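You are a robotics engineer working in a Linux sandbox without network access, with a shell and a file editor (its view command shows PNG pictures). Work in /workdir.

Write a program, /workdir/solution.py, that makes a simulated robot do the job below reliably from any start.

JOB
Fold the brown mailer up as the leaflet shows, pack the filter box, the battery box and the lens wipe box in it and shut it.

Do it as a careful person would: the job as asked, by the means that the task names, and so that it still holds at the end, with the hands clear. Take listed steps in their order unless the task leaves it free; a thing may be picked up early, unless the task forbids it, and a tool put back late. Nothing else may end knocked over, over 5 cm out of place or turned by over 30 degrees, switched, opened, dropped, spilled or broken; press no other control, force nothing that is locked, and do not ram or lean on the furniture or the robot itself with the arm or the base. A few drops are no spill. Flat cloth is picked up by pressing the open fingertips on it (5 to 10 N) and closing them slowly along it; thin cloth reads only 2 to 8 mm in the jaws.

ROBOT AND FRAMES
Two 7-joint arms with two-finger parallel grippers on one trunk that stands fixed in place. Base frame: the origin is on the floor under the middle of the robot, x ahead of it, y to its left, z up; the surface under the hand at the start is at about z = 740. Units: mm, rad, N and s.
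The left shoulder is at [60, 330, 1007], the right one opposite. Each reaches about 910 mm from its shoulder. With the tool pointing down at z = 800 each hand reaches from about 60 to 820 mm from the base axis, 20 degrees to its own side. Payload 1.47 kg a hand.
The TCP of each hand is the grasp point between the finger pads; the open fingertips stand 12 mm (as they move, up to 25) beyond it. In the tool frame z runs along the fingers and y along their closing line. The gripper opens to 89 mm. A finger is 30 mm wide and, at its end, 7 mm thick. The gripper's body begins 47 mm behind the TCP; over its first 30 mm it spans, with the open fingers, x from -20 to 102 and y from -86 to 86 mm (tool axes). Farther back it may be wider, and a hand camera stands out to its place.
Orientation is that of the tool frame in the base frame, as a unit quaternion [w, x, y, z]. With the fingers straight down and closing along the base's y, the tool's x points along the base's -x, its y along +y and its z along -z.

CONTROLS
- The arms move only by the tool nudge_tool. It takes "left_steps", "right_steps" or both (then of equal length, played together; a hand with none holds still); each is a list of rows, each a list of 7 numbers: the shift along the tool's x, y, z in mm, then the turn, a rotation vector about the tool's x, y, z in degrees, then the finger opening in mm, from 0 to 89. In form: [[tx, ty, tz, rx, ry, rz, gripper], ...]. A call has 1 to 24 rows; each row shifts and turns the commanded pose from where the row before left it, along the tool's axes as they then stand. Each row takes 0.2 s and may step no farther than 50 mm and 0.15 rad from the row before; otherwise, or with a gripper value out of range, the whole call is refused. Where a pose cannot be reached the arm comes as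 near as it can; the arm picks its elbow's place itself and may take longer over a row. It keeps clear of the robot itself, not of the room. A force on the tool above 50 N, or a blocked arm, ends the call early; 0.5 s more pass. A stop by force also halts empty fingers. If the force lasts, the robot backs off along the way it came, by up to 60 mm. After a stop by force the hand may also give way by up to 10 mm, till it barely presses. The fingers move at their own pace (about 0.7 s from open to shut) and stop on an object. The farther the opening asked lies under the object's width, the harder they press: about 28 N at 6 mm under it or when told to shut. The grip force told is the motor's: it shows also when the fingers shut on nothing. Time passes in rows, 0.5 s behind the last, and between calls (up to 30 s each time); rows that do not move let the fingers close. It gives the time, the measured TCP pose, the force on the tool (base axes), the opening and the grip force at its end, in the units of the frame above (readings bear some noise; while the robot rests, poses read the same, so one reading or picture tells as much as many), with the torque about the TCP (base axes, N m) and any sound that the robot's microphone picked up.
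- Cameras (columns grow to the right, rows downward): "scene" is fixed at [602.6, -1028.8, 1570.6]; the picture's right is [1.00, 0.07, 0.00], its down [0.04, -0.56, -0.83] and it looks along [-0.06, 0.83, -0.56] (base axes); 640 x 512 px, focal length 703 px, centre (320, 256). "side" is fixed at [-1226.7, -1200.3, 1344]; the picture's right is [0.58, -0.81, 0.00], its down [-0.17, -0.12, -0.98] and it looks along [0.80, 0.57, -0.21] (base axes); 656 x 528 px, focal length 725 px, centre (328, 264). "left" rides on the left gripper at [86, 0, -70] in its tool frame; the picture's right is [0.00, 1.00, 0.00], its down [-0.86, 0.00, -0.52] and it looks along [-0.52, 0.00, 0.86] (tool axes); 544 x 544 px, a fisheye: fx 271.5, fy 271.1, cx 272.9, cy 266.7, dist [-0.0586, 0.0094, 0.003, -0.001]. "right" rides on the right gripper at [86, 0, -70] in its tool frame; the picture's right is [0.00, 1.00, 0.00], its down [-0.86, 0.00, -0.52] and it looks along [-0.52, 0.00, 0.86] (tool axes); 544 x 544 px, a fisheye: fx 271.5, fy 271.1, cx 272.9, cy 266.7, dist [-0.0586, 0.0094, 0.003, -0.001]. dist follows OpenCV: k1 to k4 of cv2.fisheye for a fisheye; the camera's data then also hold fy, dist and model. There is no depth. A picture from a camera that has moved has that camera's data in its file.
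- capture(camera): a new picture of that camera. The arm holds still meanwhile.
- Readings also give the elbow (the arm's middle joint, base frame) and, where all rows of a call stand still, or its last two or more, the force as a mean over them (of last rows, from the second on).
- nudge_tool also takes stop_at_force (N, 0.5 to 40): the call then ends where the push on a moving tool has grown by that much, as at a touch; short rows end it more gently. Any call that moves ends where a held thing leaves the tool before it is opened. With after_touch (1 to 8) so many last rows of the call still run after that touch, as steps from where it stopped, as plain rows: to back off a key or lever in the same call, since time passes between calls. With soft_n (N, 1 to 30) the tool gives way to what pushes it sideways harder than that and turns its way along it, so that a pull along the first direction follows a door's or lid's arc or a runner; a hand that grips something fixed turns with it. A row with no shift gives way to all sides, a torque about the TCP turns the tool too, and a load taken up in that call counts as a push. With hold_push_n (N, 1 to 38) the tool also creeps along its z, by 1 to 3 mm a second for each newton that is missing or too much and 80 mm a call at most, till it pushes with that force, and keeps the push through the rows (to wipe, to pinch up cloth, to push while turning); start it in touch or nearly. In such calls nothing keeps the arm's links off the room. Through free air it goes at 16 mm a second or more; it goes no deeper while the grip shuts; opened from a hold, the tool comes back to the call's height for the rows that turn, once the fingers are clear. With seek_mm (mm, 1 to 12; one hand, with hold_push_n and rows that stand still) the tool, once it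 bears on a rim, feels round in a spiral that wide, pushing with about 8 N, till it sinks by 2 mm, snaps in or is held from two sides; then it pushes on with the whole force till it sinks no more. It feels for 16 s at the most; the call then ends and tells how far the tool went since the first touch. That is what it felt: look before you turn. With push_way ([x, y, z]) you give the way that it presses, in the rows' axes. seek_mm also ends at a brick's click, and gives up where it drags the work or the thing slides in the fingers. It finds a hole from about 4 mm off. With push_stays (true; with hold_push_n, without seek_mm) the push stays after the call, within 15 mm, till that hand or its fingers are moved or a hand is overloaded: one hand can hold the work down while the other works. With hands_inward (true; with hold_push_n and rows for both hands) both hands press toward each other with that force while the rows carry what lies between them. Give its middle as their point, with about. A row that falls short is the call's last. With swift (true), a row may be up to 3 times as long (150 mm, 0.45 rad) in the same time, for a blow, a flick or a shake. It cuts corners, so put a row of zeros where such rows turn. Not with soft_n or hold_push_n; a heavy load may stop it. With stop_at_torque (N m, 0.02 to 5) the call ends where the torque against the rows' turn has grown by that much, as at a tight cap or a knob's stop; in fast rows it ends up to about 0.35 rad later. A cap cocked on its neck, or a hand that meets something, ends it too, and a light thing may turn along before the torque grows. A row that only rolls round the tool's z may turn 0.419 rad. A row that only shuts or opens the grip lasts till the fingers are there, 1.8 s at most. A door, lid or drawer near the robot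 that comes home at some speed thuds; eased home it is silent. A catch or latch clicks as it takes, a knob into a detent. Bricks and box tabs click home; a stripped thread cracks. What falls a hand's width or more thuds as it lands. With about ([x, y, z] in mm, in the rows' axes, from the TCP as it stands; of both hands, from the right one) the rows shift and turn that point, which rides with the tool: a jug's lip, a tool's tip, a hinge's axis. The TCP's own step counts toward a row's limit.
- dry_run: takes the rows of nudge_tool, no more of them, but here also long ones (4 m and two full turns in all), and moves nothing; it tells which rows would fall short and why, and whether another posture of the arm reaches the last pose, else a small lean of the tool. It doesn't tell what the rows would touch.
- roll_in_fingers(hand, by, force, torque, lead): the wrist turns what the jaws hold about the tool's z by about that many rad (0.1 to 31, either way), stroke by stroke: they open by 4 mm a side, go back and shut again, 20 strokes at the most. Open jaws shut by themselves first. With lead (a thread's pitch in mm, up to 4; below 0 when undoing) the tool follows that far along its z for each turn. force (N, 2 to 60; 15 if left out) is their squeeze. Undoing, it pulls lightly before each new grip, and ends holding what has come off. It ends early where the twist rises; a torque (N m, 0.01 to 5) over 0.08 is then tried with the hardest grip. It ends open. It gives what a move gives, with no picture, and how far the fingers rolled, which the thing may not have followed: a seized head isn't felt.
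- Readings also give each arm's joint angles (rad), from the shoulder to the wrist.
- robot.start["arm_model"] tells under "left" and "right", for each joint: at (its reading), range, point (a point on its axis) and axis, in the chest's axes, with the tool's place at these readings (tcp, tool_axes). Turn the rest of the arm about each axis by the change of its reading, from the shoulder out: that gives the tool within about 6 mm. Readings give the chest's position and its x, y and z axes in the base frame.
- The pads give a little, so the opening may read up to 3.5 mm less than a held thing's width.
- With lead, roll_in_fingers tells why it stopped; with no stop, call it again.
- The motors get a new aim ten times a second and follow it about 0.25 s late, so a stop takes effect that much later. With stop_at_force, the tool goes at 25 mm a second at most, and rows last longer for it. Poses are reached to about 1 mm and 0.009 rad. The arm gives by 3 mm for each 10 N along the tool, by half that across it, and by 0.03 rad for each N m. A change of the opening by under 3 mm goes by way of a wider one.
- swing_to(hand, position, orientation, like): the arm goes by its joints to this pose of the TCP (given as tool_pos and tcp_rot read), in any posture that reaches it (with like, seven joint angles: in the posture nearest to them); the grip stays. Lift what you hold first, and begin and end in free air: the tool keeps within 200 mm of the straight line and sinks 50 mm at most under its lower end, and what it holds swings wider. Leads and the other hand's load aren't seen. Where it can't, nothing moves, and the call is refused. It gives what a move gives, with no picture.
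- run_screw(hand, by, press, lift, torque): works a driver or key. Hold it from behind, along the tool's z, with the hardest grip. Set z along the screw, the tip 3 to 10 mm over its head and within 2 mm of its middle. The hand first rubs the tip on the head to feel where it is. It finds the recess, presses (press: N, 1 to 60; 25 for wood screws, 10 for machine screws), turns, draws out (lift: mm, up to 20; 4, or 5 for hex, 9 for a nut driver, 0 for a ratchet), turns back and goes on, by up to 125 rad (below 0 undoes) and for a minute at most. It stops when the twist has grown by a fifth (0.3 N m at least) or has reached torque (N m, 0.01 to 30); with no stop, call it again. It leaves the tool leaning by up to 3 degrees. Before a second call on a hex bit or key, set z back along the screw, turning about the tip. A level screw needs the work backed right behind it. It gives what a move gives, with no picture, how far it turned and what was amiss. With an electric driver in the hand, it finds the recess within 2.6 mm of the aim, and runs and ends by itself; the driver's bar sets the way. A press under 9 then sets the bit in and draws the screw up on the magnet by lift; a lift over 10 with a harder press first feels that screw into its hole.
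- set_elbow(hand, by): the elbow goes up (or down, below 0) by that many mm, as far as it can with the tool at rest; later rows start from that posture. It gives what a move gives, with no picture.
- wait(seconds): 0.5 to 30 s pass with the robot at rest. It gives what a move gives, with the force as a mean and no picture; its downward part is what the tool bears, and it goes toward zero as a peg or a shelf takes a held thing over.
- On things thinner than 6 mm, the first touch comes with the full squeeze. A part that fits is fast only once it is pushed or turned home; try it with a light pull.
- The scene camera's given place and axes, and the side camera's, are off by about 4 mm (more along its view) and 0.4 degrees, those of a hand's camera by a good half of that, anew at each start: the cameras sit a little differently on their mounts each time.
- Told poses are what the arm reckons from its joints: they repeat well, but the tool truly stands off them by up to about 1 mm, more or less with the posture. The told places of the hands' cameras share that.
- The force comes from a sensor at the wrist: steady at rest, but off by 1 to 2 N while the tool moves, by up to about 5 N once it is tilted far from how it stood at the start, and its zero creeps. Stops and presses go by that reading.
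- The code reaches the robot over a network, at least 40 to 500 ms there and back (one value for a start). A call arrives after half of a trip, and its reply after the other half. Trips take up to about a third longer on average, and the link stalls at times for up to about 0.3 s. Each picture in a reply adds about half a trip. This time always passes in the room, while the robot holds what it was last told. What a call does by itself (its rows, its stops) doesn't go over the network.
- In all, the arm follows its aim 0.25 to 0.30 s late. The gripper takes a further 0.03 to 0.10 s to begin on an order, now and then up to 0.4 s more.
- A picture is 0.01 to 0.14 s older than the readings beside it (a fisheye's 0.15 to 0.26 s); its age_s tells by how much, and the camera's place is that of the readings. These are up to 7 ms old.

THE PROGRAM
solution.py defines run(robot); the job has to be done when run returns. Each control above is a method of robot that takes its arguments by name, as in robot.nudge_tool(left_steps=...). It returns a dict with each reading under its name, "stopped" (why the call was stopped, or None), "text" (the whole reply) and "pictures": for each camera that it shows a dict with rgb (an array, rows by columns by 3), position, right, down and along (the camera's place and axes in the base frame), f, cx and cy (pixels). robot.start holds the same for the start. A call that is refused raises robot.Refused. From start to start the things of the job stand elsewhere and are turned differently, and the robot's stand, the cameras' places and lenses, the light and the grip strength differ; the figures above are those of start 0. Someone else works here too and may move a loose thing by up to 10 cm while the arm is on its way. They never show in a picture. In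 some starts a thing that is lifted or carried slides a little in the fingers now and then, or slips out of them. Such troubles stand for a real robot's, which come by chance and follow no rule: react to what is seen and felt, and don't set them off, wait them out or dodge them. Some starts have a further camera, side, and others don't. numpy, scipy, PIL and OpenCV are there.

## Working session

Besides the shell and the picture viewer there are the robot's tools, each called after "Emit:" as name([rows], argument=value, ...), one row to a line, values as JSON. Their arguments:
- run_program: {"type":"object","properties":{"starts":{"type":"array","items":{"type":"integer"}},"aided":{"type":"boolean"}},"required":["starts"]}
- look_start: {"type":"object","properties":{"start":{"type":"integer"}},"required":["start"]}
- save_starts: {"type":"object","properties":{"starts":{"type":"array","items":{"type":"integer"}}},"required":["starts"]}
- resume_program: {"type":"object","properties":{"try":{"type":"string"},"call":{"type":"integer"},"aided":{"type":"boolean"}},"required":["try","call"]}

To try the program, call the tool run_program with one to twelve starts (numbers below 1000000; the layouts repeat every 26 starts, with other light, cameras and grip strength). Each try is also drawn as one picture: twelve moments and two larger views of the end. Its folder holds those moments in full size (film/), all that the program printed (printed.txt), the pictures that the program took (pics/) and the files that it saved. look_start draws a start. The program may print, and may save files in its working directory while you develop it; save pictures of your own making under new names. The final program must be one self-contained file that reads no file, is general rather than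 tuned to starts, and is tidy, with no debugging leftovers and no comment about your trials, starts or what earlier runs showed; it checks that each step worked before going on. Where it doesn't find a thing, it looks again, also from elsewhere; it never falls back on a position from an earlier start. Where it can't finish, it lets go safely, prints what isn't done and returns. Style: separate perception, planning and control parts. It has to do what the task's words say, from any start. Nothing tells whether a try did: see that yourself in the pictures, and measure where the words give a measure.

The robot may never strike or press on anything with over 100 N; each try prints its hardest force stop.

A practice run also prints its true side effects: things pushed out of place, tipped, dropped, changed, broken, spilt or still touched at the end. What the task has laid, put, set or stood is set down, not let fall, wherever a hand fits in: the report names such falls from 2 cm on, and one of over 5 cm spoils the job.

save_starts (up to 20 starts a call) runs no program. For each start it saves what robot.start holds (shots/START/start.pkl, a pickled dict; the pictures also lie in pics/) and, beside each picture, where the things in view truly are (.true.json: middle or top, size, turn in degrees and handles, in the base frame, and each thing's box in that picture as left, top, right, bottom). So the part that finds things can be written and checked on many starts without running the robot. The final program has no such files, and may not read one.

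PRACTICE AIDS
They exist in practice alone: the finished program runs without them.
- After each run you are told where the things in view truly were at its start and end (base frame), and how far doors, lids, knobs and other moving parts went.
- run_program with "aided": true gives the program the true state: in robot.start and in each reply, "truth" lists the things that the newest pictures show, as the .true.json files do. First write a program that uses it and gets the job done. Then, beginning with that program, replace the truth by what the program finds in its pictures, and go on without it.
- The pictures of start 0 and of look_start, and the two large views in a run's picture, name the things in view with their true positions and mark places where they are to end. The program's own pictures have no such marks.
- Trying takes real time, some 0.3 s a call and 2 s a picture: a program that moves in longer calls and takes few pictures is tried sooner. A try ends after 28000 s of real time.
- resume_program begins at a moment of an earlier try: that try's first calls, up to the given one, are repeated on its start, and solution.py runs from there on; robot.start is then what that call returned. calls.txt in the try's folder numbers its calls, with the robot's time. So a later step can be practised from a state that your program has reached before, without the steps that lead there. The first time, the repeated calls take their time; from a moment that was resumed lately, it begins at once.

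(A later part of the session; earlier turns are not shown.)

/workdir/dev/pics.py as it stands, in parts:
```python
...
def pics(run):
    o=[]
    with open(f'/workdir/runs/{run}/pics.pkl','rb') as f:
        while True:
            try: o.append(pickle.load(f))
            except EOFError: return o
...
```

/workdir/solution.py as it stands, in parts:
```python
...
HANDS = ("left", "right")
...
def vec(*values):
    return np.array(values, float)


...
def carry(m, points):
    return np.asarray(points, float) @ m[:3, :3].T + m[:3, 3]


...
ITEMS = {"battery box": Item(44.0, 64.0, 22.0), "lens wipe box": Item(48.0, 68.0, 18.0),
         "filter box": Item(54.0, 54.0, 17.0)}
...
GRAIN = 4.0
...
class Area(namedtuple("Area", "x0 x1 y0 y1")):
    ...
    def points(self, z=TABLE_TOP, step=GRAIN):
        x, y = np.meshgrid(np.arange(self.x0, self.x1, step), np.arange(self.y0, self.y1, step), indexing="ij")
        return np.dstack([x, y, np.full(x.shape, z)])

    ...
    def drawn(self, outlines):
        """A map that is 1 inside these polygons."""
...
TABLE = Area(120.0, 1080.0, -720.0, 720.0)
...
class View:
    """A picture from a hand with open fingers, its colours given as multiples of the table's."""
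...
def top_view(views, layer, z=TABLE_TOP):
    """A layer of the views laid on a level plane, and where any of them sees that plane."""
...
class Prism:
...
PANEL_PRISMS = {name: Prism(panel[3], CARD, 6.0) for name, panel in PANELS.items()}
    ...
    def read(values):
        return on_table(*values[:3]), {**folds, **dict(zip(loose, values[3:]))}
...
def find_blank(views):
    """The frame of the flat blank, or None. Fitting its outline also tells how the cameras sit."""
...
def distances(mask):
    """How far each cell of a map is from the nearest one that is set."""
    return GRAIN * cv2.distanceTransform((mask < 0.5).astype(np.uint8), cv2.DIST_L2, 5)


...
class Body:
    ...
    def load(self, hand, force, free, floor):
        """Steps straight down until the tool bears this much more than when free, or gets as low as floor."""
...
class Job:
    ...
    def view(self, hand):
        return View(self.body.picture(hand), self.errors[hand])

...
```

```bash
cd /workdir; cat /tmp/wall.py; cat dev/pics.py; sed -n 1,200p src/d_plan.py
```

```text
import pickle,sys,glob
exec(open('/workdir/solution.py').read())
np.set_printoptions(suppress=True,precision=0,linewidth=200)
def first(run,n=4):
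    out=[]
    with open(run+'/pics.pkl','rb') as f:
        for _ in range(n): out.append(pickle.load(f))
    return out
done=set(); tiles=[]
for run in sorted(glob.glob('/workdir/runs/0[5-7]*'),reverse=True):
    s=int(run.split('start')[1])
    if s%26 in done: continue
    try: P=first(run)
    except Exception: continue
    if P[0]['frame'] is not None: continue
    done.add(s%26)
    views=[View(p['pic'],np.zeros(6)) for p in P]
    (red, seen), (green, _), (blue, _) = (top_view(views, lambda view: np.log(view.rgb[..., k])) for k in range(3))
    colour = cv2.GaussianBlur(np.dstack([green, 3 * (red - blue), 3 * (red - green)]), (0, 0), 1.0)
    x, y, _ = np.moveaxis(TABLE.points(), 2, 0)
    usable=distances(~seen)>12
    fronts = x[straight_edges(colour, usable & (y > -450) & (y < 300) & (x < 460)), 0]; edge=fronts.max() if len(fronts) else 300
    R=y[0, straight_edges(colour.transpose(1, 0, 2), (usable & (x > edge + 20) & (y < -440)).T)]
    L=y[0, straight_edges(colour.transpose(1, 0, 2), (usable & (x > edge + 20) & (x<edge+400) & (y > 430)).T)]
    fil=[t['centre'] for p in P for t in (p['truth'] or []) if t['name']=='filter box']
    print(s%26,s,edge,'R',R.max(initial=-999),'L',L[:3],'filter',fil[0][:2] if fil else None)
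exec(open('/workdir/dev/view.py').read())
def pics(run):
    o=[]
    with open(f'/workdir/runs/{run}/pics.pkl','rb') as f:
        while True:
            try: o.append(pickle.load(f))
            except EOFError: return o
def view_of(p): return View(p['pic'],p['err'][p['hand']].copy())
def over(v,parts,thing=None):
    im=np.clip(v.rgb*180,0,255).astype(np.uint8)[...,::-1].copy()
    if thing: im[v.mask(thing)>0]=(0,255,255)
    im[v.clear==0]=im[v.clear==0]//2+40
    for pr,pl in parts:
        for u in v.project(carry(pl,pr.points)): cv2.circle(im,tuple(int(round(k)) for k in u),0,(255,0,255),-1)
    return im
def sheet(ims,k=3):
    ims=list(ims)
    while len(ims)%k: ims.append(0*ims[0])
    cv2.imwrite('/workdir/pics/a.png',np.vstack([np.hstack(ims[i:i+k]) for i in range(0,len(ims),k)]))
# ---------------------------------------------------------------------------
# Planning
# ---------------------------------------------------------------------------
# A path is a list of (tool pose, opening). Paths for the mailer are in the mailer's frame.

CRUISE = 330.0
ELBOW_LIMIT, WRIST_LIMIT = 345.0, 385.0
ELBOW_HEIGHT, WRIST_HEIGHT = TABLE_TOP + 360, TABLE_TOP + 100
NIMBLE = 60.0
# Strains up to which an arm works at ease, and at all.
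EASY, BEARABLE = 3.5, 6.0


def tool_pose(tip, back, camera, opening=0.0):
    """The tool with the middle between its fingertips at tip and its body toward back."""
    z = -unit(back)
    x = unit(camera - z * (camera @ z))
    return pose(tip - z * tip_reach(opening), np.column_stack([x, np.cross(z, x), z]))


def shifted(m, shift):
    return pose(m[:3, 3] + shift, m[:3, :3])


def resting(m):
    """The pose raised until the corners of the shut fingertips are as high as their middle was."""
    return shifted(m, (15 * abs(m[2, 0]) + 5 * abs(m[2, 1])) * Z)


def drawn_back(m, distance):
    return shifted(m, -distance * m[:3, 2])


def upright(m, height):
    """The pose over this one at that height, with the tool pointing down."""
    axis = np.cross(m[:3, 2], -Z)
    lean = math.degrees(math.atan2(np.linalg.norm(axis), -m[2, 2]))
    turn = spin(unit(axis), lean) if lean > 1e-3 else np.eye(3)
    return pose((m[0, 3], m[1, 3], height), turn @ m[:3, :3])


def overhead(arm, m):
    """The pose from which a hand goes down to this one: high up, upright and well within reach."""
    away = (m[:3, 3] - arm.points[0]) * (1, 1, 0)
    return upright(shifted(m, -max(0.0, 1 - 620 / np.linalg.norm(away)) * away), TABLE_TOP + CRUISE)


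def steps_along(poses, step=60.0, turn=15.0):
    """Poses at about even steps through these ones."""
    dense = [poses[0]]
    for goal in poses[1:]:
        begin = dense[-1]
        distance, angle = apart(begin, goal)
        count = round(max(distance / step, angle / turn))
        dense += [blend(begin, goal, i / count) for i in range(1, count + 1)]
    return dense


def toward_wall(tool, links):
    """How far an arm with its tool and its joints at these places comes too near to the wall on the left."""
    return max(0.0, links[2:4, 1].max() - ELBOW_LIMIT, links[4:, 1].max() - max(WRIST_LIMIT, tool[1, 3] + 10))


def strain(arm, joints, poses, enough=math.inf):
    """How badly an arm that starts at these joint angles would follow the poses."""
    worst = 0.0
    for goal in poses:
        after, miss = arm.solve(goal, joints, 12)
        margin = np.minimum(after - arm.low, arm.high - after).min()
        tool, links, jac = arm.reach(after)
        worst = max(worst, miss + 10 * max(0.0, 0.3 - margin) + 0.05 * toward_wall(tool, links)
                    + 0.02 * max(0.0, ELBOW_HEIGHT - links[3, 2]) + 0.1 * max(0.0, WRIST_HEIGHT - links[4, 2])
                    + 4 * max(0.0, np.abs(after - joints).max() - 0.4)
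                    + 0.08 * max(0.0, NIMBLE - np.linalg.svd(jac, compute_uv=False)[-1])
                    + 0.2 * abs(after[2]) + 0.2 * max(0.0, abs(after[4]) - 1.5))
        if worst >= enough:
            break
        joints = after
    return worst


def swing_strain(arm, begin, end):
    """How badly an arm would swing from some joint angles to others. One that dips is taken by a detour."""
    tools, links, _ = zip(*(arm.forward(joints) for joints in np.linspace(begin, end, 7)))
    heights, nearness = [tool[2, 3] for tool in tools], list(map(toward_wall, tools, links))
    return (0.03 * (max(nearness) - nearness[0])
            + 0.005 * max(0.0, min(heights[0], heights[-1]) - 40 - min(heights)))


def best_posture(arm, now, poses):
    """Joint angles at the first pose that are easily got to from now and suit the rest, and their strain."""
    poses, tried, best, cost = steps_along(poses), [], None, math.inf
    away = poses[0][:3, 3] - arm.points[0]
    shoulders = ((0.5, 0.0), (0.5, -0.5), (0.5, 0.5), (0.5, -1.0), (0.5, 1.0), (-0.5, 0.7), (-0.5, -0.7))
    seeds = [[math.atan2(away[1], away[0]) - twist, lean, twist, 1.9, *wrist, roll] for lean, twist in shoulders
             for wrist in ((0.0, 1.3), (1.5, -0.8), (-1.5, -0.8)) for roll in (-2.0, 0.0, 2.0)]
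    for seed in [now] + seeds:
        joints, miss = arm.solve(poses[0], seed, 25)
        if miss < 1.0 and all(np.abs(joints - known).max() > 0.15 for known in tried):
            tried.append(joints)
            effort = swing_strain(arm, now, joints)
            effort += strain(arm, joints, poses, cost - effort)
            if effort < cost:
                best, cost = joints, effort
    return best, cost


def lookout(hand, x, middle, out, outward):
    """A hand upright over the table, this far to its side of the middle, looking outward or inward."""
    side = -SIDE[hand] * Y
    return tool_pose(vec(x, middle, TABLE_TOP + CRUISE - 20) + out * side, Z, -side if outward else side, OPEN)


# The blank is slid between two shut fingertips that stand in opposite inside corners of its outline.
CAGES = [(vec(side * 159.5, 77.5, 0), vec(-side * 159.5, -77.5, 0)) for side in (1, -1)]
CAGES += [(vec(side * 95.0, 252.0, 0), vec(-side * 159.5, -77.5, 0)) for side in (1, -1)]
BLANK = np.vstack([prism.faces[0][::3] for prism in PANEL_PRISMS.values()])
# What the hands need beside the blank while they fold it.
ELBOW_ROOM = np.vstack([Area(150, 331, -130, 131).points(0, 20).reshape(-1, 3),
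                        Area(-290, -189, -60, 61).points(0, 20).reshape(-1, 3)])
ITEM_RADIUS = 42.0
REACH = 700.0


def spread_out(places, points):
    """Points of the blank, for each of its places (x, y, yaw)."""
    turns = np.exp(1j * np.radians(places[:, 2:]))
    flat = (points[:, 0] + 1j * points[:, 1]) * turns + places[:, :1] + 1j * places[:, 1:2]
    return np.dstack([flat.real, flat.imag])


def place_of(frame):
    return vec(*frame[:2, 3], yaw_of(frame))


def nearest(points, item):
    return np.linalg.norm(points - item.frame[:2, 3], axis=-1).min() - ITEM_RADIUS


def work_place(room, items):
    """Where to fold the blank: square before the robot, on the table and clear of the leaflet."""
    def cost(place):
        crowded = max(0.0, 25 - TABLE.look_up(room.leaflet, spread_out(place[None], BLANK)).min())
        needed = spread_out(place[None], np.vstack([BLANK, ELBOW_ROOM]))
        return (20 * crowded + abs(place[0] - 500) + abs(place[1] + 20)
                + 25 * sum(nearest(needed, item) < 15 for item in items.values()))
    closest = max(465.0, room.edge + 108)
    places = [vec(x, y, -90) for x in np.arange(closest, max(closest, 530) + 1, 10) for y in range(-120, 11, 10)]
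    return min(places, key=cost)


def cage_slack(room, shoulders, places, cage):
    """For each step between the blank's places, the margin by which both hands can stand in these corners."""
    tips = spread_out(places, np.array(cage))
    tips = np.take_along_axis(tips, np.argsort(-tips[:, :, 1:], axis=1), axis=1)
    span = tips[:, 0] - tips[:, 1]
    slack = np.min([(2.3 * span[:, 1] - np.abs(span[:, 0])) / 4, tips[..., 0].min(axis=1) - room.edge - 6,
                    REACH + 15 - np.linalg.norm(tips - shoulders, axis=2).max(axis=1),
                    TABLE.look_up(room.leaflet, tips).min(axis=1) - 35], axis=0)
    return np.minimum(slack[:-1], slack[1:])


def between(stops):
    """Places of the blank at short steps through these ones."""
    places = [stops[0][None]]
    for begin, end in zip(stops, stops[1:]):
        count = math.ceil(max(np.linalg.norm((end - begin)[:2]) / 15, abs(end - begin)[2] / 4))
        places.append(np.linspace(begin, end, count + 1)[1:])
    return np.vstack(places)


def slide_route(room, shoulders, begin, goal, items):
    """The blank's places on its way to the goal."""
    turn = wrap(goal[2] - begin[2])
    first = spread_out(begin[None], BLANK)[0]
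    margin = min(15.0, TABLE.look_up(room.leaflet, first).min() - 3)

    def cost(places):
        swept = spread_out(places, BLANK)
        middle = spread_out(places, vec(0, 45, 0)[None])[:, 0]
        slack = np.max([cage_slack(room, shoulders, places, cage) for cage in CAGES], axis=0)
        faults = (max(0.0, margin - TABLE.look_up(room.leaflet, swept).min())
                  + max(0.0, swept[..., 1].max() - max(LEFT_LIMIT, first[:, 1].max()))
                  + max(0.0, min(220.0, first[:, 0].min()) - swept[..., 0].min())
                  + max(0.0, room.edge + 50 - middle[:, 0].min())
                  + 30 * np.sum(slack < 0))
        return (20 * faults + len(places) + np.sum(np.maximum(0, 15 - slack))
                + 15 * sum(nearest(swept, item) < 12 for item in items.values()))
    end = vec(*goal[:2], begin[2] + turn)
    routes = [between([begin, end])]
    for x in np.arange(room.edge + 80, 661, 20):
        for y in range(-220, 161, 30):
            routes += [between([begin, vec(x, y, begin[2] + early * turn), vec(x, y, end[2] - early * turn), end])
                       for early in (0.0, 0.5)]
    return min(routes, key=cost)


def first_stretch(room, shoulders, route):
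    """The corners by which the blank is taken first, and the part of the route up to where others take over."""
    slacks = np.array([cage_slack(room, shoulders, route, cage) for cage in CAGES])
```

```bash
cd /workdir; grep -h "survey" runs/07[5-7]_start1*/log.txt | awk '{print $4}' | tr '\n' ' '; echo; for d in runs/07[5-7]_start1*; do echo -n "$d: "; grep -h survey $d/log.txt 2>/dev/null | sed 's/.*survey //' | awk '{printf "%s ", $1}'; echo; done; ls runs | tail -50
```

```text
400.0 400.0 400.0 400.0 348.0 348.0 348.0 300.0 300.0 300.0 448.0 448.0 448.0 400.0 400.0 400.0 348.0 348.0 348.0 348.0 348.0 348.0 348.0 348.0 348.0 448.0 448.0 448.0 248.0 248.0 248.0 504.0 348.0 348.0 400.0 400.0 400.0 400.0 400.0 400.0 300.0 300.0 300.0 400.0 400.0 400.0 400.0 
runs/075_start100: 
runs/075_start101: 
runs/075_start102: 
runs/075_start103: 
runs/075_start104: 
runs/075_start105: 
runs/075_start106: 
runs/075_start107: 
runs/075_start108: 
runs/075_start109: 
runs/075_start110: 
runs/075_start111: 
runs/076_start100: 400.0 400.0 400.0 400.0 
runs/076_start101: 348.0 348.0 348.0 
runs/076_start103: 300.0 300.0 300.0 
runs/076_start108: 448.0 448.0 448.0 
runs/076_start111: 400.0 400.0 400.0 
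runs/077_start112: 348.0 348.0 348.0 
runs/077_start113: 348.0 348.0 348.0 
runs/077_start114: 348.0 348.0 348.0 
runs/077_start115: 448.0 448.0 448.0 
runs/077_start116: 248.0 248.0 248.0 
runs/077_start117: 504.0 348.0 348.0 
runs/077_start118: 400.0 400.0 400.0 
runs/077_start119: 400.0 400.0 400.0 
runs/077_start120: 300.0 300.0 300.0 
runs/077_start121: 400.0 400.0 400.0 400.0 
069_start81
069_start82
069_start83
069_start84
069_start85
069_start86
069_start87
070_start22
071_start22
072_start22
073_start78
074_start88
074_start89
074_start90
074_start91
074_start92
074_start93
074_start94
074_start95
074_start96
074_start97
074_start98
074_start99
075_start100
075_start101
075_start102
075_start103
075_start104
075_start105
075_start106
075_start107
075_start108
075_start109
075_start110
075_start111
076_start100
076_start101
076_start103
076_start108
076_start111
077_start112
077_start113
077_start114
077_start115
077_start116
077_start117
077_start118
077_start119
077_start120
077_start121
```

```bash
cd /workdir; cat > /tmp/edge.py <<'EOF'
import pickle,sys,glob
exec(open('/workdir/solution.py').read())
np.set_printoptions(suppress=True,precision=2,linewidth=200)
def first(run,n=4):
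    out=[]
    with open(run+'/pics.pkl','rb') as f:
        for _ in range(n): out.append(pickle.load(f))
    return out
P=first('/workdir/runs/077_start117')
errs={h:np.zeros(6) for h in HANDS}
views=[View(p['pic'],errs[p['hand']]) for p in P]
blank=find_blank(views)
(red, seen), (green, _), (blue, _) = (top_view(views, lambda view: np.log(view.rgb[..., k])) for k in range(3))
colour = cv2.GaussianBlur(np.dstack([green, 3 * (red - blue), 3 * (red - green)]), (0, 0), 1.0)
x, y, _ = np.moveaxis(TABLE.points(), 2, 0)
from_blank = distances(TABLE.drawn([carry(blank, prism.faces[0]) for prism in PANEL_PRISMS.values()]))
usable = (from_blank > 16) & (distances(~seen) > 12)
u=usable & (y > -450) & (y < 300) & (x < 560)
change = np.linalg.norm(np.roll(colour, 1, axis=0) - np.roll(colour, -1, axis=0), axis=2)
for i in range(len(u)):
    if u[i].sum()>0 and np.median(change[i][u[i]])>0.06: print(x[i,0],u[i].sum(),np.median(change[i][u[i]]))
im=np.clip(np.exp(np.dstack([blue,green,red]))*170,0,255).astype(np.uint8)
im2=im.copy(); im2[~u]//=2
im=np.hstack([im[::-1,::-1],im2[::-1,::-1]])
cv2.imwrite('/workdir/pics/a.png',cv2.resize(im,None,fx=2,fy=2))
EOF
python3 /tmp/edge.py
```

```text
120.0 187 0.9430351
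152.0 187 0.07830279
156.0 187 0.31586242
160.0 187 0.6734491
164.0 187 0.7278274
168.0 187 0.37950382
172.0 187 0.098967455
196.0 187 0.07092182
200.0 187 0.23361123
204.0 187 0.44606453
208.0 187 0.8533201
212.0 187 1.097799
216.0 187 0.58216894
220.0 187 0.21735816
224.0 187 0.085481316
296.0 187 0.06520741
300.0 187 0.0693657
304.0 187 0.06419585
316.0 187 0.06308517
324.0 187 0.08873565
328.0 187 0.084348515
340.0 187 0.092109375
344.0 187 0.2765411
348.0 180 0.38341248
352.0 173 0.30050915
356.0 168 0.11923
480.0 75 0.071778834
488.0 75 0.08314448
492.0 76 0.07589547
496.0 77 0.07727119
500.0 78 0.069965474
504.0 81 0.09766089
508.0 83 0.068668626
516.0 87 0.071923845
520.0 87 0.080034055
```

View /workdir/pics/a.png

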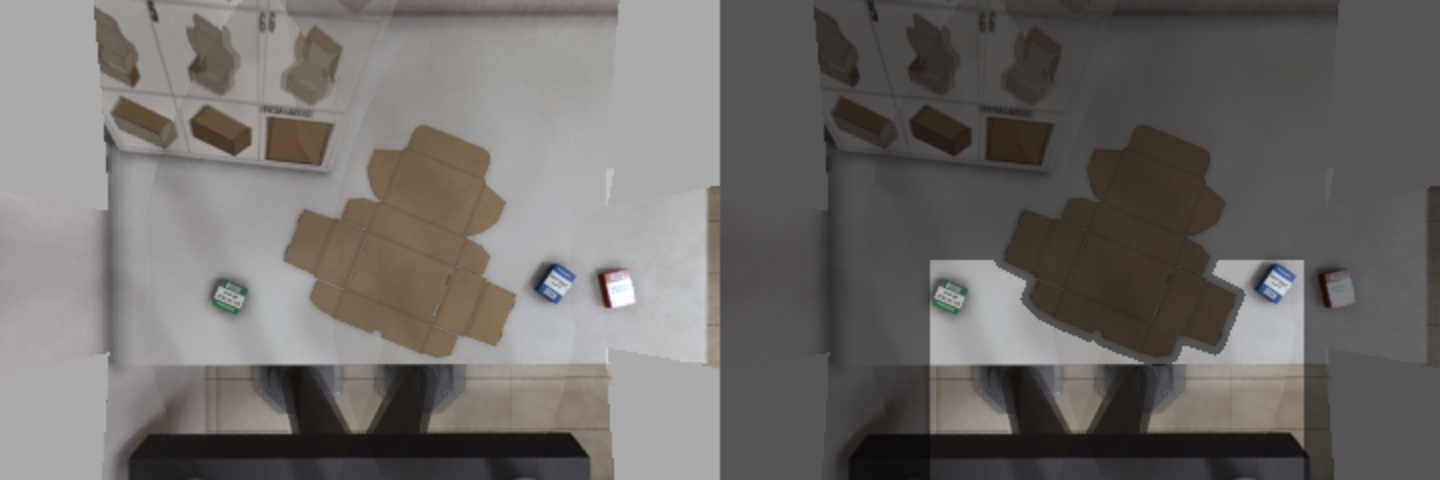

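```bash
cd /workdir; cat > /tmp/edge2.py <<'EOF'
import pickle,sys,glob,os
exec(open('/workdir/solution.py').read())
np.set_printoptions(suppress=True,precision=2,linewidth=200)
def first(run,n=4):
    out=[]
    with open(run+'/pics.pkl','rb') as f:
        for _ in range(n): out.append(pickle.load(f))
    return out
data={}
for run in sorted(glob.glob('/workdir/runs/0[5-7]*'),reverse=True):
    s=int(run.split('start')[1])
    if s in data: continue
    try: P=first(run)
    except Exception: continue
    if P[0]['frame'] is not None: continue
    errs={h:np.zeros(6) for h in HANDS}
    views=[View(p['pic'],errs[p['hand']]) for p in P]
    blank=find_blank(views)
    if blank is None: print(s,'no blank'); continue
    (red, seen), (green, _), (blue, _) = (top_view(views, lambda view: np.log(view.rgb[..., k])) for k in range(3))
    colour = cv2.GaussianBlur(np.dstack([green, 3 * (red - blue), 3 * (red - green)]), (0, 0), 1.0)
    items={}
    for p in P:
        for t in (p['truth'] or []):
            if t['name'] in ITEMS: items[t['name']]=t['centre'][:2]
    data[s]=dict(colour=colour,seen=seen,blank=blank,items=items,run=run)
    print(s,len(items),end='; ',flush=True)
pickle.dump(data,open('/tmp/edges.pkl','wb'))
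EOF
time python3 /tmp/edge2.py; sed -n 305,365p src/f_job.py
```

```text
121 3; 120 3; 119 3; 118 3; 117 3; 116 3; 115 3; 114 3; 113 3; 112 3; 111 3; 108 3; 103 3; 101 3; 100 3; 99 3; 98 3; 97 3; 96 3; 95 3; 94 3; 93 3; 92 3; 91 3; 90 3; 89 3; 88 3; 87 3; 86 3; 85 3; 84 3; 83 3; 82 3; 81 3; 80 3; 79 3; 78 3; 22 3; 21 3; 72 3; 60 3; 59 3; 57 3; 54 3; 52 3; 37 3; 29 3; 25 3; 24 3; 9 3; 46 3; 27 3; 19 3; 18 3; 17 3; 16 3; 14 3; 13 3; 12 3; 11 3; 10 3; 7 3; 6 3; 5 3; 4 3; 3 3; 23 3; 20 3; 2 3; 15 3; 1 3; 0 3; 8 3;         """Sets an item down in the mailer and, if its slot says so, pushes it to the side."""
        def route(way):
            return carrying_path(self.frame, slot, way)
        if self.best_grip(name, [slot.grip], route)[0] > EASY:
            self.move_to(name, staging_place(self.room, self.frame, SIDE[self.hand_for(name)], self.others(name)))
        hand = self.transfer(name, [slot.grip], route)
        if slot.pushed_to is not None:
            self.body.grip(hand, 0)
            self.push(hand, pushing_path(slot, self.items[name].size, slot.x, slot.y))
        self.rise(hand, 90)

    def push(self, hand, path):
        over, behind, push, away = path
        self.go(hand, over, step=15)
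        if self.body.touch(hand, self.frame @ behind, 4.0, 5.0):
            raise Trouble("a finger came down on something in the mailer")
        self.go(hand, push, step=4)
        self.note("pushed", self.felt(hand))
        self.go(hand, away, step=15)

    def push_on(self, name, x, y, beyond):
        """Pushes an item that lies short of its side once more."""
        hand, path = "right", pushing_path(SLOTS[name], self.items[name].size, x, y, beyond)
        self.come(hand, path[0] + path[2])
        self.go(hand, [(shifted(path[0][0][0], 100 * Z), 0.0)])
        self.push(hand, path)
        self.rise(hand, 90)

    def draw_back(self, name, slot, x):
        """Draws an item away from the front wall, where the tuck flap is to go."""
        body, hand, size = self.body, "right", self.items[name].size
        over, beside, draw = drawing_path(slot, size, x)
        self.come(hand, over + draw)
        self.go(hand, over)
        if body.touch(hand, self.frame @ beside, 4.0, 5.0):
            raise Trouble("a finger came down on something in the mailer")
        body.grip(hand, size.width - 6)
        self.go(hand, draw, step=3)
        body.grip(hand, size.width + 9)
        self.rise(hand, 110)

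    def drag(self, distance):
        """Drags the folded mailer this far to its right."""
        body, hand = self.body, "right" if distance > 0 else "left"
        over, astride, there = dragging_path(hand, distance)
        self.come(hand, over + [(m, 0.0) for m in there])
        self.go(hand, over)
        if body.touch(hand, self.frame @ astride, 4.0, 5.0):
            raise Trouble("a finger came down on something in the mailer")
        body.pinch(hand)
        self.go(hand, [(m, 0.0) for m in there], step=8)
        self.frame = self.frame @ pose(distance * X)
        body.grip(hand, 30)
        self.rise(hand)

    def get_in(self, name, slot):
        """Gets an item into the mailer. If it comes to lie against a side wall, the mailer makes room for a while."""
        home = self.frame
        for _ in range(8):
            self.attempt(self.put_in, name, slot)
            place = self.look_inside(name)
real	1m32.339s
user	1m32.028s
sys	0m0.562s
```

```bash
cd /workdir; cat > /tmp/edge3.py <<'EOF'
import pickle,sys,glob,os
exec(open('/workdir/solution.py').read())
np.set_printoptions(suppress=True,precision=2,linewidth=200)
data=pickle.load(open('/tmp/edges.pkl','rb'))
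x, y, _ = np.moveaxis(TABLE.points(), 2, 0)
def line_of(colour,usable,signed):
    change=np.roll(colour, 1, axis=0) - np.roll(colour, -1, axis=0)
    if signed: return vec(*(np.linalg.norm(np.median(row[use],axis=0)) if use.sum()>35 else 0. for row,use in zip(change,usable)))
    change=np.linalg.norm(change,axis=2)
    return vec(*(np.median(row[use]) if use.sum()>35 else 0. for row,use in zip(change,usable)))
for s,d in sorted(data.items(),key=lambda k:(k[0]%26,k[0])):
    colour,seen,blank=d['colour'],d['seen'],d['blank']
    outl=[carry(blank, prism.faces[0]) for prism in PANEL_PRISMS.values()]
    from_blank = distances(TABLE.drawn(outl))
    usable = (from_blank > 16) & (distances(~seen) > 12)
    u2=usable.copy()
    for c in d['items'].values(): u2&=np.hypot(x-c[0],y-c[1])>70
    o=[]
    for u,signed in ((usable,0),(u2,0),(u2,1)):
        L=line_of(colour,u&(y > -450) & (y < 300) & (x < 560),signed)
        pk=np.flatnonzero((L > 0.1) & (L >= np.roll(L, 1)) & (L >= np.roll(L, -1)))
        e=x[pk,0].max() if len(pk) else 0
        i=int((e-TABLE.x0)/GRAIN)
        o.append('%3d %.2f f%.2f'%(e,L[i],L[i+5:].max()))
        L=line_of(colour.transpose(1,0,2),(u & (x > e + 20) & (y < -440)).T,signed)
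        pk=np.flatnonzero((L > 0.1) & (L >= np.roll(L, 1)) & (L >= np.roll(L, -1)))
        r=y[0,pk].max() if len(pk) else TABLE.y0
        i=int((r-TABLE.y0)/GRAIN)
        o[-1]+=' R%d %.2f f%.2f'%(r,L[i],L[i+5:].max())
    print('%2d %3d'%(s%26,s),' | '.join(o),' minx item %d blank %d %d'%(min(c[0] for c in d['items'].values()),blank[0,3],np.vstack(outl)[:,0].min()))
EOF
python3 /tmp/edge3.py
```

```text
 0   0 348 0.37 f0.01 R-548 0.42 f0.02 | 348 0.37 f0.01 R-548 0.42 f0.01 | 348 0.27 f0.01 R-548 0.40 f0.01  minx item 497 blank 541 250
 0  52 348 0.35 f0.02 R-552 0.40 f0.01 | 348 0.35 f0.01 R-552 0.40 f0.01 | 348 0.26 f0.01 R-552 0.41 f0.01  minx item 497 blank 541 250
 0  78 348 0.30 f0.01 R-552 0.32 f0.01 | 348 0.30 f0.01 R-552 0.32 f0.01 | 348 0.22 f0.01 R-552 0.32 f0.00  minx item 497 blank 541 249
 1   1 348 0.50 f0.01 R-556 0.36 f0.01 | 348 0.50 f0.01 R-556 0.36 f0.01 | 348 0.36 f0.01 R-556 0.36 f0.01  minx item 418 blank 494 358
 1  27 348 0.49 f0.01 R-548 0.39 f0.01 | 348 0.49 f0.01 R-548 0.39 f0.01 | 348 0.37 f0.01 R-548 0.39 f0.01  minx item 418 blank 494 358
 1  79 348 0.48 f0.01 R-552 0.33 f0.01 | 348 0.48 f0.01 R-552 0.33 f0.01 | 348 0.34 f0.01 R-552 0.34 f0.01  minx item 418 blank 494 358
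 2   2 348 0.41 f0.01 R-556 0.36 f0.01 | 348 0.41 f0.01 R-556 0.36 f0.01 | 348 0.35 f0.01 R-556 0.36 f0.00  minx item 435 blank 609 377
 2  54 348 0.44 f0.01 R-552 0.34 f0.01 | 348 0.44 f0.01 R-552 0.34 f0.01 | 348 0.36 f0.01 R-552 0.34 f0.01  minx item 435 blank 609 377
 2  80 348 0.41 f0.01 R-552 0.36 f0.01 | 348 0.41 f0.01 R-552 0.36 f0.01 | 348 0.36 f0.01 R-552 0.36 f0.01  minx item 435 blank 608 376
 3   3 348 0.38 f0.02 R-700 0.34 f0.07 | 348 0.38 f0.01 R-700 0.34 f0.02 | 348 0.33 f0.01 R-700 0.34 f0.01  minx item 433 blank 553 404
 3  29 348 0.41 f0.01 R-700 0.39 f0.08 | 348 0.41 f0.01 R-700 0.39 f0.01 | 348 0.34 f0.01 R-704 0.37 f0.01  minx item 433 blank 553 404
 3  81 348 0.40 f0.02 R-700 0.42 f0.06 | 348 0.40 f0.01 R-700 0.42 f0.02 | 348 0.34 f0.01 R-700 0.42 f0.01  minx item 433 blank 553 404
 4   4 448 0.30 f0.03 R-596 0.42 f0.01 | 448 0.30 f0.01 R-596 0.42 f0.01 | 448 0.30 f0.01 R-596 0.43 f0.01  minx item 568 blank 572 408
 4  82 448 0.26 f0.03 R-600 0.33 f0.01 | 448 0.26 f0.01 R-600 0.33 f0.01 | 448 0.26 f0.01 R-600 0.34 f0.01  minx item 568 blank 570 406
 4 108 448 0.29 f0.03 R-604 0.38 f0.01 | 448 0.29 f0.01 R-604 0.38 f0.01 | 448 0.29 f0.01 R-604 0.39 f0.01  minx item 568 blank 572 407
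 5   5 348 0.44 f0.02 R-604 0.35 f0.01 | 348 0.44 f0.01 R-604 0.35 f0.01 | 348 0.34 f0.01 R-604 0.36 f0.01  minx item 475 blank 555 407
 5  57 348 0.42 f0.02 R-600 0.38 f0.01 | 348 0.42 f0.01 R-600 0.38 f0.01 | 348 0.34 f0.01 R-600 0.38 f0.01  minx item 475 blank 556 408
 5  83 348 0.39 f0.02 R-600 0.40 f0.01 | 348 0.39 f0.01 R-600 0.40 f0.01 | 348 0.34 f0.01 R-600 0.40 f0.01  minx item 475 blank 556 408
 6   6 348 0.45 f0.04 R-652 0.45 f0.02 | 348 0.45 f0.01 R-652 0.45 f0.02 | 348 0.36 f0.01 R-652 0.44 f0.01  minx item 448 blank 496 340
 6  84 348 0.45 f0.04 R-660 0.38 f0.02 | 348 0.45 f0.01 R-660 0.38 f0.02 | 348 0.35 f0.01 R-660 0.38 f0.01  minx item 448 blank 496 341
 7   7 400 0.28 f0.01 R-708 0.39 f0.01 | 400 0.28 f0.01 R-708 0.39 f0.01 | 400 0.26 f0.01 R-708 0.38 f0.01  minx item 507 blank 531 369
 7  59 400 0.31 f0.02 R-700 0.36 f0.01 | 400 0.31 f0.01 R-700 0.36 f0.01 | 400 0.23 f0.01 R-700 0.36 f0.01  minx item 507 blank 530 367
 7  85 396 0.34 f0.01 R-700 0.44 f0.01 | 396 0.34 f0.01 R-700 0.44 f0.01 | 400 0.26 f0.01 R-700 0.43 f0.01  minx item 507 blank 529 367
 7 111 400 0.31 f0.01 R-704 0.39 f0.01 | 400 0.31 f0.01 R-704 0.39 f0.01 | 400 0.23 f0.01 R-704 0.38 f0.01  minx item 507 blank 530 368
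 8   8 348 0.38 f0.02 R-592 0.37 f0.01 | 348 0.42 f0.01 R-592 0.37 f0.01 | 352 0.34 f0.01 R-592 0.38 f0.01  minx item 412 blank 520 392
 8  60 348 0.42 f0.02 R-600 0.33 f0.01 | 348 0.44 f0.01 R-600 0.33 f0.01 | 348 0.35 f0.01 R-600 0.33 f0.01  minx item 412 blank 519 391
 8  86 348 0.42 f0.02 R-604 0.36 f0.02 | 348 0.44 f0.01 R-604 0.36 f0.02 | 348 0.36 f0.01 R-604 0.37 f0.01  minx item 412 blank 518 391
 8 112 348 0.41 f0.02 R-600 0.32 f0.01 | 348 0.43 f0.01 R-600 0.32 f0.01 | 352 0.34 f0.01 R-600 0.32 f0.01  minx item 412 blank 520 392
 9   9 348 0.42 f0.02 R-600 0.40 f0.02 | 348 0.42 f0.01 R-600 0.40 f0.02 | 348 0.35 f0.01 R-600 0.41 f0.01  minx item 419 blank 536 384
 9  87 348 0.39 f0.02 R-600 0.32 f0.01 | 348 0.39 f0.01 R-600 0.32 f0.01 | 348 0.31 f0.01 R-600 0.32 f0.01  minx item 419 blank 537 385
 9 113 348 0.41 f0.02 R-604 0.35 f0.01 | 348 0.41 f0.01 R-604 0.35 f0.01 | 348 0.33 f0.01 R-604 0.36 f0.01  minx item 419 blank 536 384
10  10 348 0.45 f0.02 R-556 0.39 f0.01 | 348 0.45 f0.01 R-556 0.39 f0.01 | 348 0.36 f0.01 R-556 0.40 f0.01  minx item 436 blank 514 349
10  88 348 0.45 f0.02 R-556 0.36 f0.01 | 348 0.45 f0.01 R-556 0.36 f0.01 | 348 0.34 f0.01 R-556 0.36 f0.01  minx item 436 blank 513 349
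10 114 348 0.43 f0.02 R-552 0.37 f0.01 | 348 0.43 f0.01 R-552 0.37 f0.01 | 348 0.32 f0.01 R-552 0.37 f0.01  minx item 436 blank 514 349
11  11 448 0.32 f0.01 R-700 0.45 f0.01 | 448 0.32 f0.01 R-700 0.45 f0.01 | 448 0.33 f0.01 R-700 0.45 f0.01  minx item 627 blank 545 416
11  37 448 0.32 f0.01 R-692 0.44 f0.01 | 448 0.32 f0.01 R-692 0.44 f0.01 | 448 0.32 f0.00 R-692 0.44 f0.01  minx item 628 blank 547 417
11  89 448 0.31 f0.01 R-696 0.39 f0.01 | 448 0.31 f0.01 R-696 0.39 f0.01 | 448 0.32 f0.01 R-696 0.39 f0.01  minx item 628 blank 545 416
11 115 448 0.32 f0.01 R-700 0.41 f0.02 | 448 0.32 f0.01 R-700 0.41 f0.01 | 448 0.32 f0.00 R-700 0.41 f0.01  minx item 628 blank 546 416
12  12 248 0.40 f0.01 R-552 0.37 f0.01 | 248 0.40 f0.01 R-552 0.37 f0.01 | 248 0.39 f0.01 R-552 0.37 f0.00  minx item 328 blank 462 303
12  90 248 0.43 f0.02 R-552 0.43 f0.02 | 248 0.43 f0.01 R-552 0.43 f0.02 | 248 0.42 f0.01 R-552 0.43 f0.01  minx item 328 blank 463 304
12 116 248 0.46 f0.02 R-548 0.40 f0.01 | 248 0.46 f0.01 R-548 0.40 f0.01 | 248 0.45 f0.01 R-548 0.39 f0.01  minx item 328 blank 462 304
13  13 348 0.37 f0.09 R-700 0.43 f0.02 | 348 0.37 f0.01 R-700 0.43 f0.02 | 348 0.35 f0.01 R-700 0.42 f0.01  minx item 486 blank 522 363
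13  91 348 0.39 f0.09 R-700 0.38 f0.02 | 348 0.39 f0.01 R-700 0.38 f0.01 | 348 0.32 f0.01 R-700 0.38 f0.01  minx item 486 blank 522 363
13 117 348 0.38 f0.10 R-696 0.42 f0.02 | 348 0.38 f0.01 R-696 0.42 f0.01 | 348 0.34 f0.01 R-696 0.42 f0.01  minx item 486 blank 522 363
14  14 396 0.36 f0.01 R-500 0.29 f0.01 | 396 0.36 f0.01 R-500 0.29 f0.01 | 396 0.33 f0.01 R-500 0.29 f0.00  minx item 505 blank 557 407
14  92 396 0.36 f0.01 R-504 0.31 f0.01 | 396 0.36 f0.01 R-504 0.31 f0.01 | 396 0.33 f0.00 R-504 0.30 f0.00  minx item 505 blank 557 407
14 118 400 0.36 f0.01 R-500 0.30 f0.01 | 400 0.36 f0.01 R-500 0.30 f0.01 | 400 0.34 f0.01 R-500 0.30 f0.00  minx item 505 blank 557 408
15  15 400 0.44 f0.01 R-500 0.30 f0.01 | 400 0.44 f0.01 R-500 0.30 f0.01 | 400 0.37 f0.00 R-500 0.29 f0.01  minx item 518 blank 561 427
15  93 400 0.45 f0.01 R-496 0.33 f0.01 | 400 0.45 f0.01 R-496 0.33 f0.01 | 400 0.39 f0.01 R-496 0.33 f0.00  minx item 518 blank 560 427
15 119 400 0.46 f0.01 R-500 0.30 f0.01 | 400 0.46 f0.01 R-500 0.30 f0.01 | 400 0.39 f0.00 R-500 0.31 f0.01  minx item 518 blank 560 427
16  16 296 0.35 f0.03 R-600 0.41 f0.01 | 296 0.35 f0.01 R-600 0.41 f0.01 | 300 0.36 f0.01 R-600 0.41 f0.01  minx item 383 blank 439 270
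16  94 300 0.34 f0.02 R-600 0.32 f0.01 | 300 0.34 f0.01 R-600 0.32 f0.01 | 300 0.33 f0.01 R-600 0.32 f0.01  minx item 383 blank 439 270
16 120 300 0.38 f0.03 R-600 0.37 f0.02 | 300 0.38 f0.01 R-600 0.37 f0.02 | 300 0.37 f0.01 R-600 0.37 f0.01  minx item 383 blank 440 271
17  17 400 0.37 f0.03 R-552 0.37 f0.02 | 400 0.37 f0.01 R-552 0.37 f0.02 | 400 0.34 f0.01 R-548 0.38 f0.01  minx item 495 blank 540 396
17  95 400 0.35 f0.02 R-552 0.40 f0.01 | 400 0.35 f0.01 R-552 0.40 f0.01 | 400 0.34 f0.01 R-552 0.41 f0.01  minx item 495 blank 539 394
17 121 400 0.35 f0.02 R-552 0.38 f0.02 | 400 0.35 f0.01 R-552 0.38 f0.02 | 400 0.33 f0.01 R-552 0.37 f0.01  minx item 495 blank 540 395
18  18 400 0.46 f0.01 R-552 0.33 f0.01 | 400 0.46 f0.01 R-552 0.33 f0.01 | 400 0.36 f0.01 R-552 0.34 f0.01  minx item 501 blank 549 409
18  96 400 0.45 f0.01 R-556 0.38 f0.01 | 400 0.45 f0.01 R-556 0.38 f0.01 | 400 0.37 f0.01 R-556 0.37 f0.01  minx item 501 blank 549 410
19  19 248 0.42 f0.02 R-556 0.38 f0.02 | 248 0.42 f0.01 R-556 0.38 f0.02 | 248 0.42 f0.01 R-552 0.36 f0.01  minx item 349 blank 456 282
19  97 248 0.44 f0.02 R-552 0.40 f0.01 | 248 0.44 f0.01 R-552 0.40 f0.01 | 248 0.43 f0.01 R-552 0.40 f0.00  minx item 349 blank 455 281
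20  20 396 0.26 f0.01 R-500 0.27 f0.01 | 396 0.26 f0.01 R-500 0.27 f0.01 | 396 0.22 f0.01 R-500 0.27 f0.00  minx item 524 blank 580 332
20  46 400 0.27 f0.01 R-500 0.30 f0.02 | 400 0.27 f0.01 R-500 0.30 f0.02 | 400 0.25 f0.01 R-500 0.30 f0.01  minx item 524 blank 581 333
20  72 400 0.28 f0.01 R-500 0.30 f0.01 | 400 0.28 f0.01 R-500 0.30 f0.01 | 400 0.24 f0.01 R-500 0.30 f0.00  minx item 524 blank 581 332
20  98 396 0.29 f0.01 R-500 0.30 f0.01 | 396 0.29 f0.01 R-500 0.30 f0.01 | 396 0.25 f0.01 R-500 0.30 f0.00  minx item 524 blank 580 332
21  21 248 0.41 f0.01 R-452 0.30 f0.00 | 248 0.41 f0.01 R-452 0.30 f0.00 | 248 0.41 f0.01 R-452 0.28 f0.00  minx item 341 blank 411 220
21  99 248 0.40 f0.01 R-456 0.29 f0.00 | 248 0.40 f0.01 R-456 0.29 f0.00 | 248 0.41 f0.01 R-456 0.28 f0.00  minx item 341 blank 411 220
22  22 396 0.40 f0.02 R-600 0.37 f0.02 | 396 0.40 f0.01 R-600 0.37 f0.02 | 396 0.34 f0.01 R-600 0.38 f0.01  minx item 477 blank 567 430
22 100 400 0.39 f0.02 R-600 0.39 f0.02 | 400 0.39 f0.01 R-600 0.39 f0.02 | 400 0.34 f0.01 R-600 0.39 f0.01  minx item 477 blank 568 431
23  23 348 0.40 f0.02 R-552 0.43 f0.02 | 348 0.47 f0.01 R-552 0.43 f0.02 | 348 0.39 f0.01 R-552 0.44 f0.01  minx item 404 blank 501 317
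23 101 348 0.42 f0.01 R-552 0.37 f0.01 | 348 0.48 f0.01 R-552 0.37 f0.01 | 348 0.38 f0.01 R-552 0.37 f0.01  minx item 404 blank 501 317
24  24 300 0.41 f0.01 R-504 0.32 f0.01 | 300 0.41 f0.01 R-504 0.32 f0.01 | 300 0.41 f0.01 R-504 0.32 f0.00  minx item 428 blank 528 386
25  25 300 0.40 f0.02 R-500 0.30 f0.02 | 300 0.40 f0.01 R-500 0.30 f0.02 | 300 0.39 f0.01 R-500 0.30 f0.01  minx item 381 blank 515 386
25 103 300 0.39 f0.01 R-500 0.28 f0.01 | 300 0.39 f0.01 R-500 0.28 f0.01 | 300 0.38 f0.01 R-500 0.28 f0.00  minx item 381 blank 516 387
```

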